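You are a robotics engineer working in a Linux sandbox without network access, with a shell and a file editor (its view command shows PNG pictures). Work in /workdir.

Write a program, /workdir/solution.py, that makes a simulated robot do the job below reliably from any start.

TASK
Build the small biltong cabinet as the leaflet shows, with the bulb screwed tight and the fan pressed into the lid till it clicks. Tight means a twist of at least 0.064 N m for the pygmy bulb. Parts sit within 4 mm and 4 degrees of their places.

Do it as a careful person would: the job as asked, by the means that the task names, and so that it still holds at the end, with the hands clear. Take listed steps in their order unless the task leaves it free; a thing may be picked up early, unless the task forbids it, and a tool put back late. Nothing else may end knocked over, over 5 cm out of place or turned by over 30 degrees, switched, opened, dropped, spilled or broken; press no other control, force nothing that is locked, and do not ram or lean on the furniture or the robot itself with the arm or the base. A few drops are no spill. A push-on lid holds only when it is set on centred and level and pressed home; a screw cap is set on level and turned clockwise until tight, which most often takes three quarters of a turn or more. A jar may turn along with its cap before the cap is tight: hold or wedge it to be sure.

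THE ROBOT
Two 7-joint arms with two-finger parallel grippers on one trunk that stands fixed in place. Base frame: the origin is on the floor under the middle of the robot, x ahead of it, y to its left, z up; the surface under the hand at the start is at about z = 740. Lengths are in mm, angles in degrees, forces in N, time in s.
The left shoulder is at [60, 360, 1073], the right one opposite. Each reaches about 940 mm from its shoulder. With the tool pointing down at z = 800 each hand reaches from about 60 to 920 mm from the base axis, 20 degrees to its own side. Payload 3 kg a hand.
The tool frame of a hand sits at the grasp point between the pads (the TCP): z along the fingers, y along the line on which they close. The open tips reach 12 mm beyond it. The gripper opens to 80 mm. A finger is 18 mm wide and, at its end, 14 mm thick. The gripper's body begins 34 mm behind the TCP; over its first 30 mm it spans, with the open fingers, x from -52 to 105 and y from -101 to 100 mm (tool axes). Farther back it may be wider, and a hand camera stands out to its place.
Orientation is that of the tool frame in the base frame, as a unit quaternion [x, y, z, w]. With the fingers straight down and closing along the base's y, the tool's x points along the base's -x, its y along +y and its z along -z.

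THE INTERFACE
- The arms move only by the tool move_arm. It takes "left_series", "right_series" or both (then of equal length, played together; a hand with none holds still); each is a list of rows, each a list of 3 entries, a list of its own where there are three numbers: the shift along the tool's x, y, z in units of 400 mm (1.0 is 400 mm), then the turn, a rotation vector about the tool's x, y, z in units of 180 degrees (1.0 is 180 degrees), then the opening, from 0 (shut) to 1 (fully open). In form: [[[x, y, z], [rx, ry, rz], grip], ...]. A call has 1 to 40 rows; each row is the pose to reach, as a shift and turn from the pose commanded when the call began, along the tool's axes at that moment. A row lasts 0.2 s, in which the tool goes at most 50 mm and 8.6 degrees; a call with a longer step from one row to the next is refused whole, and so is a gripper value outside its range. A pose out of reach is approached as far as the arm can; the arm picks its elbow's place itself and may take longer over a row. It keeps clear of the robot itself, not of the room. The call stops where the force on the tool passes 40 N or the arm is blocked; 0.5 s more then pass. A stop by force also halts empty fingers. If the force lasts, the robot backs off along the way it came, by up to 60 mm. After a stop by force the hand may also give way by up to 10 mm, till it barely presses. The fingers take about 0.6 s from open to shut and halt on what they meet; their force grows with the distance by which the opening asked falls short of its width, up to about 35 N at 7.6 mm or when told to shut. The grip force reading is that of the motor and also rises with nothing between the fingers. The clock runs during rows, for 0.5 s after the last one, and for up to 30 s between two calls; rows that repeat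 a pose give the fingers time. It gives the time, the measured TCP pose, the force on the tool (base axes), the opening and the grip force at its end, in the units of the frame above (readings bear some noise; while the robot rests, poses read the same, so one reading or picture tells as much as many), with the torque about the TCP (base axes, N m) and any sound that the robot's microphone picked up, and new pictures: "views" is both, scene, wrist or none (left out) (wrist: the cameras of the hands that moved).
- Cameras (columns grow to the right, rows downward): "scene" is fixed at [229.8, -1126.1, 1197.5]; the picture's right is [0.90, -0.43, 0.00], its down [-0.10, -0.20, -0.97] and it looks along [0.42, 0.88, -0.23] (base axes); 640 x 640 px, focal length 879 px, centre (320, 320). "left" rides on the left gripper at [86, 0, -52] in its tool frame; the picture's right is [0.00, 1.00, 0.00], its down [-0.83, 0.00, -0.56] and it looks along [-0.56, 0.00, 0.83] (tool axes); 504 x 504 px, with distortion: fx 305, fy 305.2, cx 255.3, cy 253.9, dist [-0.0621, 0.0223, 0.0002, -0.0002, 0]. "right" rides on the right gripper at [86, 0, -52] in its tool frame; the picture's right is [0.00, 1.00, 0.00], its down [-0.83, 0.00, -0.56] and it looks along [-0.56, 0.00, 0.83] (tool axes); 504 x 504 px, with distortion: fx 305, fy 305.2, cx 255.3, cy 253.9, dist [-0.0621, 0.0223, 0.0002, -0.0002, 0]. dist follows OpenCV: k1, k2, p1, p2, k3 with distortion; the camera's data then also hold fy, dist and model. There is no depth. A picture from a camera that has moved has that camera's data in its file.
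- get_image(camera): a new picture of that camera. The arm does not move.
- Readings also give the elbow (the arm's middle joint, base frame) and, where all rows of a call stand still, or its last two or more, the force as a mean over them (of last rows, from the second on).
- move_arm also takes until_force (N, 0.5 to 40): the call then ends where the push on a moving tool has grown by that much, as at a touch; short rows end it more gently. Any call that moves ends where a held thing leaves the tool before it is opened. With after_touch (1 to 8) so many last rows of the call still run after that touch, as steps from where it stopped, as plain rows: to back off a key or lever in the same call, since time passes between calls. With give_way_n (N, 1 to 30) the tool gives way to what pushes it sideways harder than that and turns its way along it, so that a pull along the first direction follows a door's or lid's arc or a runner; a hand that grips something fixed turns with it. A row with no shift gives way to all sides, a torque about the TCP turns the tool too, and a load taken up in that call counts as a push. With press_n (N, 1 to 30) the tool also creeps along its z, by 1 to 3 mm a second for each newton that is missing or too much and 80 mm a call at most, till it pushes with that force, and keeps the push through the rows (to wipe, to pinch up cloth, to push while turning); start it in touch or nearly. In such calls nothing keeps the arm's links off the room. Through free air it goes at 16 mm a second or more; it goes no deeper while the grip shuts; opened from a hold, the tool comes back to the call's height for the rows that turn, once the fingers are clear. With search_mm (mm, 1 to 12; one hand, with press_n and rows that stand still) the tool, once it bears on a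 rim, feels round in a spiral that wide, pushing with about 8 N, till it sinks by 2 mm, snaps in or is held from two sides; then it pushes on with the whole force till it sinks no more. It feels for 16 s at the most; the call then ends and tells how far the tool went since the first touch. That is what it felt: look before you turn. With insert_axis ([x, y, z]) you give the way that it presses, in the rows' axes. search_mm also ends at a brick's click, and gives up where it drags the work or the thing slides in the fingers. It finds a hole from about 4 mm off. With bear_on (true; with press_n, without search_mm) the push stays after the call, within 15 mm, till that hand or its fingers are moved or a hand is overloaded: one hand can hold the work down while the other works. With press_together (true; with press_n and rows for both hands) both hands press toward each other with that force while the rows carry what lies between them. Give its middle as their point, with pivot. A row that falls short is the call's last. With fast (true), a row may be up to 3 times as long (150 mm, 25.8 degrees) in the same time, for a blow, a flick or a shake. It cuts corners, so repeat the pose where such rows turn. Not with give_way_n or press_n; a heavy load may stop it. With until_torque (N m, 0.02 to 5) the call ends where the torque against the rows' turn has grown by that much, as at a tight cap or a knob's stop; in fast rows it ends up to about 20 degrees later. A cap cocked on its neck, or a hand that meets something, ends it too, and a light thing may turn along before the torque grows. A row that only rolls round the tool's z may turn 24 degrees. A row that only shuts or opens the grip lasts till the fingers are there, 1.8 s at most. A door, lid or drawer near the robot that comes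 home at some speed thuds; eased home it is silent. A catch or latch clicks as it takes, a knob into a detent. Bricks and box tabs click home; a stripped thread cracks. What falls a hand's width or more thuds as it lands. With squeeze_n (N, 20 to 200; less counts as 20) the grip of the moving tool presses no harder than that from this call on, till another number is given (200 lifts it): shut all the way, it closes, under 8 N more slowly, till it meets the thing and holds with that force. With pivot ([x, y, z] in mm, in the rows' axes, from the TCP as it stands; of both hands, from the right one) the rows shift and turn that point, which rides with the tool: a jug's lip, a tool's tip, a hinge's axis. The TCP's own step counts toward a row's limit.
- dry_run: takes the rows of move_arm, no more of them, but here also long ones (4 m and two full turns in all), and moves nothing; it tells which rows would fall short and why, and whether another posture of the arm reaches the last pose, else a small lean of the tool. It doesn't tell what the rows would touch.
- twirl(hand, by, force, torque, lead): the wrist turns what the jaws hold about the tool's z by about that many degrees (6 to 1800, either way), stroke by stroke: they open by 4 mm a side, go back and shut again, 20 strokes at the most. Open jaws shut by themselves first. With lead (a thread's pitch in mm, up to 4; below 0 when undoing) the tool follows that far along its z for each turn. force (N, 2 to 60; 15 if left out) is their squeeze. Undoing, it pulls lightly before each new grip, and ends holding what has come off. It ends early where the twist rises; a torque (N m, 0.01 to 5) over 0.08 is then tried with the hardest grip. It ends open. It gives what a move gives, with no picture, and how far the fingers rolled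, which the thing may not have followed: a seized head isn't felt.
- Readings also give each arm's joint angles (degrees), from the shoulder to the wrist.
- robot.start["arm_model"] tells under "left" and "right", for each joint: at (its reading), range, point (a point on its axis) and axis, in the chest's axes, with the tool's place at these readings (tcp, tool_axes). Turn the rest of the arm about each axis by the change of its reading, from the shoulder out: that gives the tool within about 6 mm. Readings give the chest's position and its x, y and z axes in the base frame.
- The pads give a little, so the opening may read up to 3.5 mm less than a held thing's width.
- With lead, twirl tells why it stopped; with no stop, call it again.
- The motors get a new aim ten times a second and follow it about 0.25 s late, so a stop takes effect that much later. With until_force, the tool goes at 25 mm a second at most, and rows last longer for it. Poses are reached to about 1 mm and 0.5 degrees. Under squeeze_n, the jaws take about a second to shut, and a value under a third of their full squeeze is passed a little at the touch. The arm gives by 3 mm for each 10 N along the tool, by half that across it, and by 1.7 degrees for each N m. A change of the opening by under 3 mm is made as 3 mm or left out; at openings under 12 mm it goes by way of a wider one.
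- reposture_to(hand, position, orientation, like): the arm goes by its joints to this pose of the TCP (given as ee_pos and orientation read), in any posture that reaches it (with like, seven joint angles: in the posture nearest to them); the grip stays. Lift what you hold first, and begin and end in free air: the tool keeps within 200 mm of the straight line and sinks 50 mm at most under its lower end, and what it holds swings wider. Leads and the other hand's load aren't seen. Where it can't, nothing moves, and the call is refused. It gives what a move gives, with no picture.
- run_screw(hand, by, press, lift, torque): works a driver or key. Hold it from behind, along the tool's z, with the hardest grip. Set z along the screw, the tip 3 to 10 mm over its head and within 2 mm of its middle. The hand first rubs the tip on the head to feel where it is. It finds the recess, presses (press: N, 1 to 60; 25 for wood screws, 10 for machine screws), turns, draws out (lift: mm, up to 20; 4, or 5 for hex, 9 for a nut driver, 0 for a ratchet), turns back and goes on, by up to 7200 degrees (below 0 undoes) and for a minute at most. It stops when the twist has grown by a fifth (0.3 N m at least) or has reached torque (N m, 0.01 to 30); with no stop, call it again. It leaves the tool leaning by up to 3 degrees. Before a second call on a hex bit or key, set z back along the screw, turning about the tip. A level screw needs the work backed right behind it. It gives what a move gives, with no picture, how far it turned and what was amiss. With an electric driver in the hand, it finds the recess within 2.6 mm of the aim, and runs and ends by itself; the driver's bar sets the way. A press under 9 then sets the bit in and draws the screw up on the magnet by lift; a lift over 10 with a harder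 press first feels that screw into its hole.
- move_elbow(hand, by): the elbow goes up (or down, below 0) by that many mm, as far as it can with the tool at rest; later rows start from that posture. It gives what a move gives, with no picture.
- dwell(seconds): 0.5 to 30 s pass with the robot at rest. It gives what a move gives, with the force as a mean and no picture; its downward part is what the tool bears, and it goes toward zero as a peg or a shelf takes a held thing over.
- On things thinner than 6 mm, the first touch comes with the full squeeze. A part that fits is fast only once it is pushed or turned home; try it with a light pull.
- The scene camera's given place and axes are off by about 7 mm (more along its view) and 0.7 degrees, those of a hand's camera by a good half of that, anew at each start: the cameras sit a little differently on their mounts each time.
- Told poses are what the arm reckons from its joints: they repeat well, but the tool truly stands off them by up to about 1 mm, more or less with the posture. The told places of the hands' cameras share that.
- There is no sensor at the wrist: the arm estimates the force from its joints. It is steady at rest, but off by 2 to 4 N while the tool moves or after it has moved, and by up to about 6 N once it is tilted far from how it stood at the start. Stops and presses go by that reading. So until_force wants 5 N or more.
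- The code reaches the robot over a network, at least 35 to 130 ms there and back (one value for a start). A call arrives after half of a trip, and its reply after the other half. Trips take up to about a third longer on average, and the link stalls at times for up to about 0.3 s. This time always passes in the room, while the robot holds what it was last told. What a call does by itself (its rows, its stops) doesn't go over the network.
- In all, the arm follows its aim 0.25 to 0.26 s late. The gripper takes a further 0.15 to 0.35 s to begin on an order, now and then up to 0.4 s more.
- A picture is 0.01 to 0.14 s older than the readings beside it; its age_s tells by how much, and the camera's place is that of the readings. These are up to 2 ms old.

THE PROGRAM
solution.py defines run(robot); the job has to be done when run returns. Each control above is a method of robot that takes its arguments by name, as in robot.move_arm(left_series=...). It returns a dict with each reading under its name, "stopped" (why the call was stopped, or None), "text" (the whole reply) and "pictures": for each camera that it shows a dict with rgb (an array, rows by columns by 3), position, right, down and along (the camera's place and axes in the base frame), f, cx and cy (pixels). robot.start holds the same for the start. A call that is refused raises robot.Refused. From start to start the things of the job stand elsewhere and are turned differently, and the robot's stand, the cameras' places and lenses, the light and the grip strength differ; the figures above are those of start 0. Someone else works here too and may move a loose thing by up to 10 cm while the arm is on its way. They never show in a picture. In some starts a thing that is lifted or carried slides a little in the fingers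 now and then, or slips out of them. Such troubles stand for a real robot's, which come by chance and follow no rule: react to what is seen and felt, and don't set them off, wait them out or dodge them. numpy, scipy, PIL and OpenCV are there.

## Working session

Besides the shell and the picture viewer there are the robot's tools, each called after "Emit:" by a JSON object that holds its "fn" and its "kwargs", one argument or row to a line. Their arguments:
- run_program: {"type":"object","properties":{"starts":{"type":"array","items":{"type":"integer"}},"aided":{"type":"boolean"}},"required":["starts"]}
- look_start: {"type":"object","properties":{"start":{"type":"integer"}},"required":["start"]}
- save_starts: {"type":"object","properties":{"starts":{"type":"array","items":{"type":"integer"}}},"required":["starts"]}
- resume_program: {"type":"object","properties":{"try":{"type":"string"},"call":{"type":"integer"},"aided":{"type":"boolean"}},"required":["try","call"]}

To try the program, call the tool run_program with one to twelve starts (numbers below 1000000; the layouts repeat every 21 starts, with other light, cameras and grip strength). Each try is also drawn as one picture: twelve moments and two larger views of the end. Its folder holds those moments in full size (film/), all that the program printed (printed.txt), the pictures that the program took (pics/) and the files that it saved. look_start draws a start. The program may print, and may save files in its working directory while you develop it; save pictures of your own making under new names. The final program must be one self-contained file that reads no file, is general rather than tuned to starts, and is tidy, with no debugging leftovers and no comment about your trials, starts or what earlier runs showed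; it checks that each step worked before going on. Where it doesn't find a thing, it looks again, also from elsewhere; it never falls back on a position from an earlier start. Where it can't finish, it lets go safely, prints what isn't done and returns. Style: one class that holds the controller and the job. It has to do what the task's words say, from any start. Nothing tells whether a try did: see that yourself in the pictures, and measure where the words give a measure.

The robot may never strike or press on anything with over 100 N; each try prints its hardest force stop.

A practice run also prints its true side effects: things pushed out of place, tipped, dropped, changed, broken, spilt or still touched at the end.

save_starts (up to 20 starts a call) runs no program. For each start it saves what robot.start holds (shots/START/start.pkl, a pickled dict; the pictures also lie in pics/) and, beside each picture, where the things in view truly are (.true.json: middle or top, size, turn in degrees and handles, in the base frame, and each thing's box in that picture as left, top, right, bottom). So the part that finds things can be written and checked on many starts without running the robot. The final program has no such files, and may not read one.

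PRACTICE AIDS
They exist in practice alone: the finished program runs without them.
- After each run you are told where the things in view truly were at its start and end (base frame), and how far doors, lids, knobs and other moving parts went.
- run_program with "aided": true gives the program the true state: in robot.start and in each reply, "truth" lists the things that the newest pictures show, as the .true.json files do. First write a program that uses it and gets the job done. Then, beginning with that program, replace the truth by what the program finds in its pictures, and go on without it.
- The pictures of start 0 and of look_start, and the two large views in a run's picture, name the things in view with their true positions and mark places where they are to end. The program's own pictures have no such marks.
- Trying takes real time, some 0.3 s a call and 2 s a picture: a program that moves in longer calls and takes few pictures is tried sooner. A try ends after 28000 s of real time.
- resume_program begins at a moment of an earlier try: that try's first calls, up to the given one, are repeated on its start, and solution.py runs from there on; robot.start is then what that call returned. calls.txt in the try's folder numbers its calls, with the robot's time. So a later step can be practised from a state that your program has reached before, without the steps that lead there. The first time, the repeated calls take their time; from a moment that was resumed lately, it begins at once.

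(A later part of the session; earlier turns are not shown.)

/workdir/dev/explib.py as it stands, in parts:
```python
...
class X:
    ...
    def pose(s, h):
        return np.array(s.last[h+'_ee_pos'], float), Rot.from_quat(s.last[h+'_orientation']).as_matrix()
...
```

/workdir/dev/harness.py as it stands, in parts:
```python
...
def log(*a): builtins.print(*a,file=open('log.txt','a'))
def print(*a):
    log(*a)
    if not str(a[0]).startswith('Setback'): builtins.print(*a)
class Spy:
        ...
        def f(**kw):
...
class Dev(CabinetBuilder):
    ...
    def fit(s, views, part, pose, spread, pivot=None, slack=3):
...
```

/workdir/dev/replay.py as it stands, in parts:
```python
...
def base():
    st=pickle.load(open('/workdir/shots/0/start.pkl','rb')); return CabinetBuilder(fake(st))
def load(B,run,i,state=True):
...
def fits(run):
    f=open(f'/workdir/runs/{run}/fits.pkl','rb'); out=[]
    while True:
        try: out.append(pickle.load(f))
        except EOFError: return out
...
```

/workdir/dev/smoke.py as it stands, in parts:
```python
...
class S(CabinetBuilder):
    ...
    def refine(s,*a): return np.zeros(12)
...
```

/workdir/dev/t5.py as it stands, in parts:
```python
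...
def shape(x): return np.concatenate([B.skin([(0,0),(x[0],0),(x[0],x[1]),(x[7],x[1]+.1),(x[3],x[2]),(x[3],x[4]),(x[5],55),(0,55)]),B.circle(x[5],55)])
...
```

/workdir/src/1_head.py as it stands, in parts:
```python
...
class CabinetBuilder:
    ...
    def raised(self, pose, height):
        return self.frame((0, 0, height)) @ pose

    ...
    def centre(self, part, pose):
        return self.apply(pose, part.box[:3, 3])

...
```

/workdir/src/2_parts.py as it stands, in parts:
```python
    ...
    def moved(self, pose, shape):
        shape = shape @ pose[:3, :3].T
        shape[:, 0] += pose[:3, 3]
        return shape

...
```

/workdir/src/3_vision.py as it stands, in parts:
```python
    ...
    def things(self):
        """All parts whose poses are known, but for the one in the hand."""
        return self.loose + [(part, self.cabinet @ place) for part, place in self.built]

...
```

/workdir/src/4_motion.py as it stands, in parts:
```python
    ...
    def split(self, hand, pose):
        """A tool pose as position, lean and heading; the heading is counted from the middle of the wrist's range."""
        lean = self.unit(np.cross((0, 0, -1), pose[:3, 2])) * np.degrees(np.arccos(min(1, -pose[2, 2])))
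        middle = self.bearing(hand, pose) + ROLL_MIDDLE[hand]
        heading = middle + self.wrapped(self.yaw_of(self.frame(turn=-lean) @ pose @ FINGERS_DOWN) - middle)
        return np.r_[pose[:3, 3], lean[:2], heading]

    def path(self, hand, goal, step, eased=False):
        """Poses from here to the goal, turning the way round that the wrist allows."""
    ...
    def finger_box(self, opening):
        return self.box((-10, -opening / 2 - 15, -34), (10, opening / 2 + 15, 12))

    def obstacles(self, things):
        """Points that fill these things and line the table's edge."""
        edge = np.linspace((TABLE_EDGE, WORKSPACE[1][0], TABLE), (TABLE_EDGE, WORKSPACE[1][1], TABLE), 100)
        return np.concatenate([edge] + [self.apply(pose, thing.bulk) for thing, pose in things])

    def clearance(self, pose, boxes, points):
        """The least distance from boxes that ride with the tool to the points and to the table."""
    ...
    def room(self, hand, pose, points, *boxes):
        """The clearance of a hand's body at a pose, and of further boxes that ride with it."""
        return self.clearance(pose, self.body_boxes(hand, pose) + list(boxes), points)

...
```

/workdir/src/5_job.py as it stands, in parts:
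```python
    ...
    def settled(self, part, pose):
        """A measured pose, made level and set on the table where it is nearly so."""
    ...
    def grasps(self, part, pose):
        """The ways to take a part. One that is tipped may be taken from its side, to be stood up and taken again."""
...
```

View /tmp/m.png

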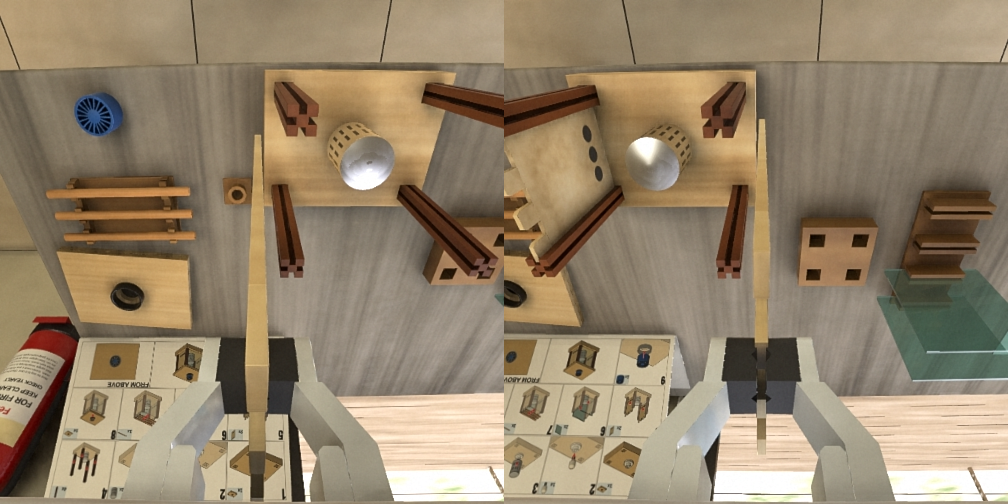

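```bash
cd /workdir/dev && cat t1.py | head -20; cat > t28.py <<'P'
from replay import *
import glob,re,os
B=base()
cases=[]
for d in sorted(glob.glob('/workdir/runs/031_*')+glob.glob('/workdir/runs/029_*')):
    for l in open(d+'/log.txt'):
        m=re.match(r'\s+v(\d+) see_load (\w+ panel) .*err \[(.*?)\] tilt (\d+)',l)
        if m and int(m[4])<2: cases.append((os.path.basename(d),int(m[1]),m[2]))
def truth_slide(v):
    L=B.load; c=B.centre(L.part,v.tool@L.held); n={'end panel':'notched end panel','clear panel':'clear wide panel'}[L.part.name]
    t=min([t for t in v.truth if t['name']==n],key=lambda t:norm(c-t['centre'])); return c[2]-t['centre'][2]
for run,i,name in cases:
    v=load(B,run,i); L=B.load; part=L.part; P=v.tool@L.held; pv=v.tool@L.pivot; out=[]
    edges=B.moved(P,part.shape[np.abs(part.shape[:,2,1])>0.9])
    for s0 in (0,):
        x=B.refine([(v,edges,v.gripper,True)],pv,np.r_[0,0.5,25,0.2,0,0.3,np.zeros(6)],(5,4,3,2,2,1.5,1.5),np.r_[0,0,-s0,np.zeros(9)])
        out.append(-x[2])
    print(run[-7:],i,name[:3],'%.1f|'%truth_slide(v),*['%.1f'%o for o in out],end=';  ')
P
python3 t28.py
```

```text
import sys,glob,pickle,json,time,numpy as np,cv2
from types import SimpleNamespace as NS
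np.set_printoptions(precision=2,suppress=True,linewidth=200)
exec(''.join(open(f).read() for f in sorted(glob.glob('/workdir/src/[1-5]_*.py'))))
NAMES={'cabinet base':'base','pygmy bulb':'bulb','slotted drip shield':'shield','grooved post':'post','notched end panel':'end panel','clear wide panel':'clear panel','hanging rod':'rod','cabinet lid':'lid','blue fan':'fan'}
def fake(st): return NS(start=st,get_image=lambda camera:{'pictures':st['pictures']})
if __name__=='__main__':
  h=sys.argv[1]; names=sys.argv[2].split(',')
  for s in map(int,sys.argv[3:]):
    st=pickle.load(open(f'/workdir/shots/{s}/start.pkl','rb')); B=CabinetBuilder(fake(st)); v=B.look(h)
    T=json.load(open(f'/workdir/shots/{s}/pics/000_scene.true.json'))['things']
    for n in names:
        p=B.parts[n]; t0=time.time(); tr=[t for t in T if NAMES.get(t['name'])==n]
        F=B.search(v,p,B.frame((0,0,p.rest)),len(tr)); out=[]
        for P,q in F:
            d=min((P[:2,3]-t['centre'][:2] for t in tr),key=np.linalg.norm)
            out.append('%s%.2f(%.0f,%.0f)'%('*' if np.linalg.norm(d)<12 else '',q,*(d if np.linalg.norm(d)<12 else P[:2,3])))
        print(s,n,'%.1fs'%(time.time()-t0),' '.join(out))
start21 48 end -0.1| 0.7;  start21 49 end -1.2| 0.2;  start21 52 end 1.2| 0.4;  start21 53 end -0.6| -0.0;  start21 56 cle -0.3| 0.3;  start21 57 cle -0.0| -0.1;  start21 60 cle -0.1| 2.0;  start21 61 cle 1.9| 2.4;  start21 62 cle 1.3| 0.2;  start22 56 end -0.7| -1.1;  start22 57 end -0.7| -1.1;  start22 60 end -0.5| 1.1;  start22 61 end -1.0| -0.2;  start22 64 cle -0.1| 6.2;  start22 65 cle -1.6| -1.3;  start28 49 end -0.4| -0.9;  start28 50 end 0.7| -0.2;  start28 53 end -0.1| -0.9;  start28 54 end 0.8| -0.1;  start28 57 cle -0.3| -1.3;  start28 58 cle 0.8| -0.4;  start28 61 cle -0.4| -0.8;  start28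 62 cle 0.2| -0.4;  start29 48 end 0.5| 0.4;  start29 49 end -0.8| -0.5;  start29 52 end 0.4| 0.2;  start29 53 end -0.7| -0.5;  start29 56 cle -0.4| 0.6;  start29 57 cle -1.1| -0.8;  start29 60 cle -0.7| -0.6;  start29 61 cle 0.4| 0.7;  start29 62 cle 0.3| 0.1;  start30 48 end -0.0| -0.7;  start30 49 end 0.0| -0.5;  start30 52 end 0.2| -0.4;  start30 53 end -0.6| -1.1;  start30 56 cle 0.4| 0.3;  start30 57 cle 0.6| -0.5;  start30 69 cle 0.5| 0.1;  start30 70 cle 0.9| -0.2;  start30 81 cle 7.1| 6.7;  start30 83 cle -0.3| -0.3;  start30 84 cle -0.3| -1.1;  start30 95 cle 8.0| 8.3;  start36 48 end 0.3| -0.1;  start36 49 end 0.2| 0.5;  start36 52 end 0.2| -0.7;  start36 53 end 0.2| 0.1;  start36 56 cle -0.2| 0.5;  start36 57 cle 1.4| 3.1;  start36 60 cle -1.4| -0.3;  start36 61 cle -0.6| 0.2;  start38 48 end -0.7| -0.6;  start38 49 end 0.0| -0.5;  start38 52 end 0.2| -0.2;  start38 53 end 0.4| -0.2;  start38 56 cle 18.7| 5.9;  start38 57 cle 2.8| 0.3;  start38 60 cle 2.6| 0.4;  start38 62 cle 2.5| 0.0;  start38 63 cle 2.5| -0.4;  start38 65 cle 1.5| -0.8;  start38 67 cle 0.2| 0.8;  start38 69 cle 0.5| 1.0;  start38 70 cle 0.8| 0.1;  start38 73 cle 0.3| 1.1;  start38 74 cle -0.2| -0.1;  start38 91 cle 0.9| 0.2;  start38 92 cle 0.0| -0.2;  start38 104 cle -0.3| 0.5;  start38 105 cle -0.2| -0.3;  start40 50 end -0.5| 0.2;  start40 51 end -0.2| -0.6;  start40 54 end 0.7| 0.1;  start40 55 end 0.3| -0.6;  start40 58 cle -1.4| -0.9;  start40 59 cle -0.2| -0.6;  start40 62 cle -0.6| -0.5;  start40 63 cle 0.2| -0.8;  start43 48 end -0.2| 0.1;  start43 52 end 0.3| 0.4;  start43 56 cle 0.1| 0.4;  start43 60 cle 0.7| 1.3;  start45 48 end -0.3| -0.1;  start45 52 end 0.1| 0.4;  start45 56 cle -1.1| 0.7;  start46 48 end -0.1| 0.2;  start46 52 end 0.7| 0.8;  start46 56 cle 0.7| 0.8;  start46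 60 cle 0.2| 1.1;  start47 48 end 0.5| -0.1;  start47 52 end 0.3| -0.0;  start47 56 cle 0.5| -0.2;  start47 60 cle -0.4| -0.0;  start51 48 end 0.8| 0.8;  start51 52 end -0.0| 0.6;  start51 56 cle 0.2| 1.3;  start51 60 cle -0.8| 0.1;  start52 48 end 0.4| 0.0;  start52 52 end 28.6| 29.3;  start54 58 end 0.2| -0.4;  start54 62 end -0.6| -0.8;  start54 66 cle 0.7| 0.7;  start54 70 cle 0.5| 0.7;  start59 48 end -0.5| -0.7;  start59 52 end 0.9| 0.4;  start59 56 cle 0.2| 0.0;  start59 60 cle -0.8| -0.0;  
```

```bash
cd /workdir/dev && cat > t29.py <<'P'
from replay import *
B=base(); v=load(B,'031_start44',41); part=B.parts['post']
F=[f for f in fits('031_start44') if f[0]==41]; pose=B.settled(part,F[2][6]); print(pose.round(2))
others, racks, own = (B.obstacles(t) for t in (B.things(), B.racks, [(part, pose)])); fingers=B.finger_box(44)
W=sorted(B.grasps(part,pose),key=lambda w:w.cost); print(len(W))
for w in W[:40:2]:
    t=pose@w.tool; print(w.hand,B.split(w.hand,t).round(),'c %.0f own %.0f oth %.0f fing %.0f rack %.0f'%(w.cost,B.room(w.hand,t,own),B.room(w.hand,t,others),B.clearance(t,[fingers],others),B.room(w.hand,t,racks,fingers)))
v=load(B,'029_start38',56); print(B.load.held.round(2))
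P
python3 t29.py; grep -n "v5[5-7] " ../runs/029_start38/log.txt | cut -c1-160
```

```text
[[ -0.01   0.01   1.   715.7 ]
 [ -1.     0.01  -0.01 229.08]
 [ -0.01  -1.     0.01 750.14]
 [  0.     0.     0.     1.  ]]
184
left [745. 229. 756.   1. -15.  -1.] c 19 own 21 oth -11 fing 2 rack 2
left [743. 229. 757.   1. -25.  -1.] c 24 own 2 oth -24 fing 1 rack 1
left [742. 229. 757.   0. -35.  -1.] c 29 own -17 oth -29 fing 0 rack -17
left [741. 229. 756.   0. -45.  -1.] c 34 own -36 oth -36 fing -0 rack -36
left [740. 229. 754.   0. -55.  -1.] c 39 own -53 oth -53 fing -1 rack -53
left [741. 229. 753.  -0. -65.  -1.] c 44 own -69 oth -69 fing -2 rack -69
left [741. 229. 752.  -0. -70.  -1.] c 46 own -76 oth -76 fing -2 rack -76
left [741. 229. 751.  -0. -80.  -1.] c 51 own -87 oth -87 fing -1 rack -87
left [738. 229. 750.  -1. -90.  89.] c 55 own -92 oth -92 fing -27 rack -92
left [746. 229. 750.  85. -32. -20.] c 56 own -95 oth -95 fing -27 rack -95
left [746. 229. 750. -86. -22.  14.] c 57 own -91 oth -91 fing -27 rack -91
left [746. 229. 750. -84. -30.  19.] c 58 own -91 oth -91 fing -27 rack -91
left [746. 229. 750. -81. -37.  24.] c 58 own -91 oth -91 fing -27 rack -91
left [746. 229. 750. -78. -44.  29.] c 59 own -91 oth -91 fing -27 rack -91
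left [746. 229. 750. -74. -51.  34.] c 59 own -91 oth -91 fing -27 rack -91
left [746. 229. 750. -69. -57.  39.] c 60 own -91 oth -91 fing -27 rack -91
left [746. 229. 750. -64. -63.  44.] c 60 own -91 oth -91 fing -27 rack -91
left [746. 229. 750. -58. -68.  49.] c 61 own -91 oth -91 fing -27 rack -91
left [746. 229. 750.  30. -85. -71.] c 61 own -92 oth -92 fing -27 rack -92
left [746. 229. 750.  23. -88. -76.] c 62 own -92 oth -92 fing -27 rack -92
[[ -1.   -0.   -0.  -45. ]
 [  0.    1.    0.    0. ]
 [ -0.   -0.   -1.  145.5]
 [  0.    0.    0.    1. ]]
129:   v55 see_loose clear panel q0.50 at [809.6 554.5 748. ] d [0.6 0.8 0. ] [0.  0.  0.1] err [-0.4 -0.5 -0. ] tilt 0 dyaw 0.1
131:   v56 see_load clear panel q 0.44 0.5 0.57 0.56 d [ -0.9  -0.1 -18.9] [ 0.  -1.6  0. ] err [-0.  -2.3  1.1] tilt 0 dyaw -0.3
132:   v56 see_cabinet frame q0.58 at [600.  160.7 739.5] d [-0.1  0.7 -0.2] [ 0.  0. -0.] 
133:   v56 between_supports post top q0.53 at [540.7  75.4 749.8] d [-0.1  0.3 -0. ] [-0. -0. -0.] err [-0.3  0.4  0.3] tilt 0 dyaw -0.4
134:   v56 between_supports post top q0.55 at [539.1 244.9 749.8] d [-0.1 -0.2 -0. ] [ 0. -0. -0.] err [-0.9 -0.1  0.3] tilt 0 dyaw -0.4
137:   v57 see_load clear panel q 0.58 0.58 0.58 0.58 d [-0.3 -0.  -0.7] [-0.1 -0.1 -0. ] err [-0.6 -1.9  2.3] tilt 1 dyaw 0.2
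138:   v57 see_cabinet frame q0.57 at [599.9 161.  739.3] d [-0.1  0.3 -0.5] [ 0. -0.  0.] 
139:   v57 between_supports post top q0.54 at [540.5  75.9 749.8] d [-0.2  0.5 -0. ] [-0. -0.  0.] err [-0.5  0.9  0.3] tilt 0 dyaw -0.4
140:   v57 between_supports post top q0.53 at [539.  245.3 749.8] d [-0.1 -0.  -0. ] [0. 0. 0.] err [-1.   0.3  0.3] tilt 0 dyaw -0.4
```

```bash
cd /workdir && grep -E "drag|slid" runs/029_start38/log.txt runs/028*/log.txt | cut -d: -f2- | sed 's/  */ /g' | cut -c1-150 | head -50; tail -3 runs/029_start38/calls.txt; ls runs | grep -E "^02[78]"
```

```text
 drag [873. 507.3 795.2] -> [824.2, 497.3, 786.2] [6.4, -0.8, 2.2] [ -0.2 -20.1 -0.2]
 [845] t=1542 slid ([939,513,763]|77) -> ([892,502,757]|79)
 drag [869. 501.5 793.9] -> [714.9, 477.3, 791.4] [3.2, -2.3, 15.1] [ 0.2 -19.8 -0. ]
 [877] t=1625 slid ([906,503,768]|73) -> ([752,479,766]|73)
 drag [755.2 479.6 790.1] -> [596.5, 455.7, 777.4] [2.5, -2.6, 1.8] [ 0.1 0. 10.4]
 [907] t=1708 slid ([755,479,774]|89) -> ([597,455,761]|89)
 drag [672.5 467.1 786.8] -> [560.0, 451.2, 771.3] [1.6, -1.0, 2.3] [ 0. -0.1 20.1]
 [937] t=1783 slid ([673,467,770]|75) -> ([560,451,754]|75)
 drag [660.1 464.7 783.9] -> [560.1, 450.1, 769.9] [1.5, -2.9, 0.8] [ 0.2 0.3 19.9]
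 [968] t=1860 slid ([661,465,767]|76) -> ([561,451,753]|76)
 drag [655.9 464.3 782.8] -> [559.6, 450.0, 769.5] [1.1, -2.4, 1.3] [ 0.1 0. 20.1]
 [999] t=1936 slid ([655,464,766]|76) -> ([559,450,753]|76)
 drag [654. 463.7 782.9] -> [560.4, 450.1, 771.4] [1.3, -1.7, 1.9] [-0.2 -0. 20.1]
 [1030] t=2012 slid ([653,464,766]|76) -> ([560,450,754]|76)
 drag [649.1 463.5 781.2] -> [559.8, 449.4, 770.1] [2.5, -2.1, 0.9] [ 0. -0.2 20.1]
 [1061] t=2088 slid ([649,463,764]|76) -> ([560,449,753]|76)
 drag [643.9 461.5 780.4] -> [560.7, 449.4, 767.8] [2.6, -0.3, 3.2] [ 0.1 -0.2 10.2]
 [1092] t=2162 slid ([643,462,764]|75) -> ([560,450,752]|75)
 [44] t=599 slid ([650,544,765]|88) -> ([570,420,736]|87)
 [74] t=675 slid ([642,533,762]|89) -> ([570,420,739]|89)
 [105] t=751 slid ([621,504,747]|90) -> ([571,420,742]|90)
 [138] t=830 slid ([587,446,743]|90) -> ([545,500,743]|90)
 [276] t=1158 slid ([781,391,774]|90) -> ([622,413,757]|90)
 [307] t=1236 slid ([667,403,764]|86) -> ([569,420,747]|86)
 [338] t=1313 slid ([633,407,761]|87) -> ([570,419,748]|87)
 [372] t=1396 slid ([615,411,743]|90) -> ([547,499,743]|89)
1092 2162.2 s move_arm
1093 2164.6 s move_arm
1094 2166.5 s move_arm
027_start0
028_start11
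```

```bash
cd /workdir/dev && cat > t28.py <<'P'
from replay import *
import glob,re,os
B=base()
cases=[]
for d in sorted(glob.glob('/workdir/runs/031_*')+glob.glob('/workdir/runs/029_*')):
    for l in open(d+'/log.txt'):
        m=re.match(r'\s+v(\d+) see_load (\w+ panel) .*err \[(.*?)\] tilt (\d+)',l)
        if m and int(m[4])<2: cases.append((os.path.basename(d),int(m[1]),m[2]))
def truth_slide(v):
    L=B.load; c=B.centre(L.part,v.tool@L.held); n={'end panel':'notched end panel','clear panel':'clear wide panel'}[L.part.name]
    t=min([t for t in v.truth if t['name']==n],key=lambda t:norm(c-t['centre'])); return c[2]-t['centre'][2]
E=[]
for run,i,name in cases:
    v=load(B,run,i); L=B.load; part=L.part; P=v.tool@L.held; pv=v.tool@L.pivot; out=[]
    edges=B.moved(P,part.shape[np.abs(part.shape[:,2,1])>0.9]); ts=truth_slide(v)
    for s0 in (0,12,24):
        x=B.refine([(v,edges,v.gripper,True)],pv,np.r_[0,0.5,25,0.2,0,0.3,np.zeros(6)],(5,4,3,2,2,1.5,1.5),np.r_[0,0,-s0,np.zeros(9)])
        Q,q=B.fit([v],part,B.raised(P,x[2]),part.play,pv)
        out.append((-x[2],P[2,3]-Q[2,3],q))
    b=max(out,key=lambda o:o[2]-0.04*(o[1]>4)); E.append(b[1]-ts)
    if abs(ts)>3 or max(abs(o[1]-ts) for o in out)>3: print(run[-7:],i,name[:3],'%.1f|'%ts,*['%.1f/%.1f q%.2f'%o for o in out],'BAD' if abs(E[-1])>3 else '')
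print(len(E),np.std(E),np.abs(E).max())
P
python3 t28.py
```

```text
start21 52 end 1.2| 0.4/1.4 q0.72 0.4/1.4 q0.72 7.3/6.2 q0.46 
start21 53 end -0.6| -0.0/0.1 q0.72 -0.0/0.1 q0.72 6.5/7.9 q0.42 
start21 56 cle -0.3| 0.3/0.4 q0.60 3.5/1.9 q0.63 13.7/12.6 q0.53 
start21 57 cle -0.0| -0.1/-0.1 q0.57 2.8/1.3 q0.60 33.5/33.6 q0.29 
start21 60 cle -0.1| 2.0/1.5 q0.64 2.0/1.5 q0.64 12.8/11.5 q0.49 
start21 61 cle 1.9| 2.4/2.4 q0.64 2.4/2.4 q0.64 14.2/13.1 q0.54 
start21 62 cle 1.3| 0.2/0.2 q0.57 4.4/2.2 q0.60 8.0/9.9 q0.52 
start22 64 cle -0.1| 6.2/6.6 q0.47 6.0/6.5 q0.47 6.4/6.7 q0.47 BAD
start30 81 cle 7.1| 6.7/7.3 q0.50 6.7/6.4 q0.41 6.7/6.4 q0.41 
start30 95 cle 8.0| 8.3/8.6 q0.50 8.3/8.6 q0.50 8.3/8.6 q0.50 
start36 48 end 0.3| -0.1/-0.0 q0.79 1.7/-0.0 q0.79 21.7/20.8 q0.34 
start36 49 end 0.2| 0.5/-0.0 q0.62 0.5/-0.0 q0.62 20.7/20.8 q0.30 
start36 52 end 0.2| -0.7/-0.6 q0.68 -0.5/-0.5 q0.68 38.0/37.3 q0.26 
start36 53 end 0.2| 0.1/0.0 q0.65 0.2/0.0 q0.65 38.7/38.1 q0.28 
start36 56 cle -0.2| 0.5/-2.0 q0.50 5.9/3.9 q0.41 35.5/34.3 q0.30 
start36 57 cle 1.4| 3.1/1.0 q0.45 3.1/1.0 q0.45 34.1/34.4 q0.34 
start36 60 cle -1.4| -0.3/-0.9 q0.45 5.2/4.5 q0.40 32.9/32.8 q0.37 
start36 61 cle -0.6| 0.2/0.1 q0.46 0.9/0.4 q0.45 32.2/32.3 q0.34 
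start38 56 cle 18.7| 5.9/6.8 q0.47 18.9/19.5 q0.55 18.9/19.5 q0.55 
start38 74 cle -0.2| -0.1/0.1 q0.47 -0.1/0.2 q0.47 12.4/12.6 q0.39 
start38 91 cle 0.9| 0.2/0.5 q0.58 0.2/0.5 q0.58 12.3/11.1 q0.46 
start38 104 cle -0.3| 0.5/0.4 q0.57 0.5/0.4 q0.57 14.0/12.5 q0.42 
start38 105 cle -0.2| -0.3/0.1 q0.45 -0.2/0.1 q0.45 13.6/13.6 q0.39 
start43 56 cle 0.1| 0.4/0.1 q0.60 0.4/0.1 q0.60 10.3/7.6 q0.53 
start45 48 end -0.3| -0.1/-0.3 q0.77 -0.1/-0.3 q0.77 8.8/10.6 q0.53 
start45 52 end 0.1| 0.4/0.7 q0.62 0.4/0.7 q0.62 11.1/9.9 q0.39 
start45 56 cle -1.1| 0.7/0.7 q0.63 3.9/2.0 q0.62 13.3/12.5 q0.49 
start47 56 cle 0.5| -0.2/0.1 q0.64 -0.2/0.1 q0.64 12.3/10.7 q0.55 
start51 56 cle 0.2| 1.3/0.8 q0.55 2.3/2.1 q0.55 6.4/5.9 q0.47 
start52 52 end 28.6| 29.3/29.0 q0.56 28.7/29.0 q0.56 28.5/29.0 q0.56 
108 1.0959521217237849 6.767182701475463
```

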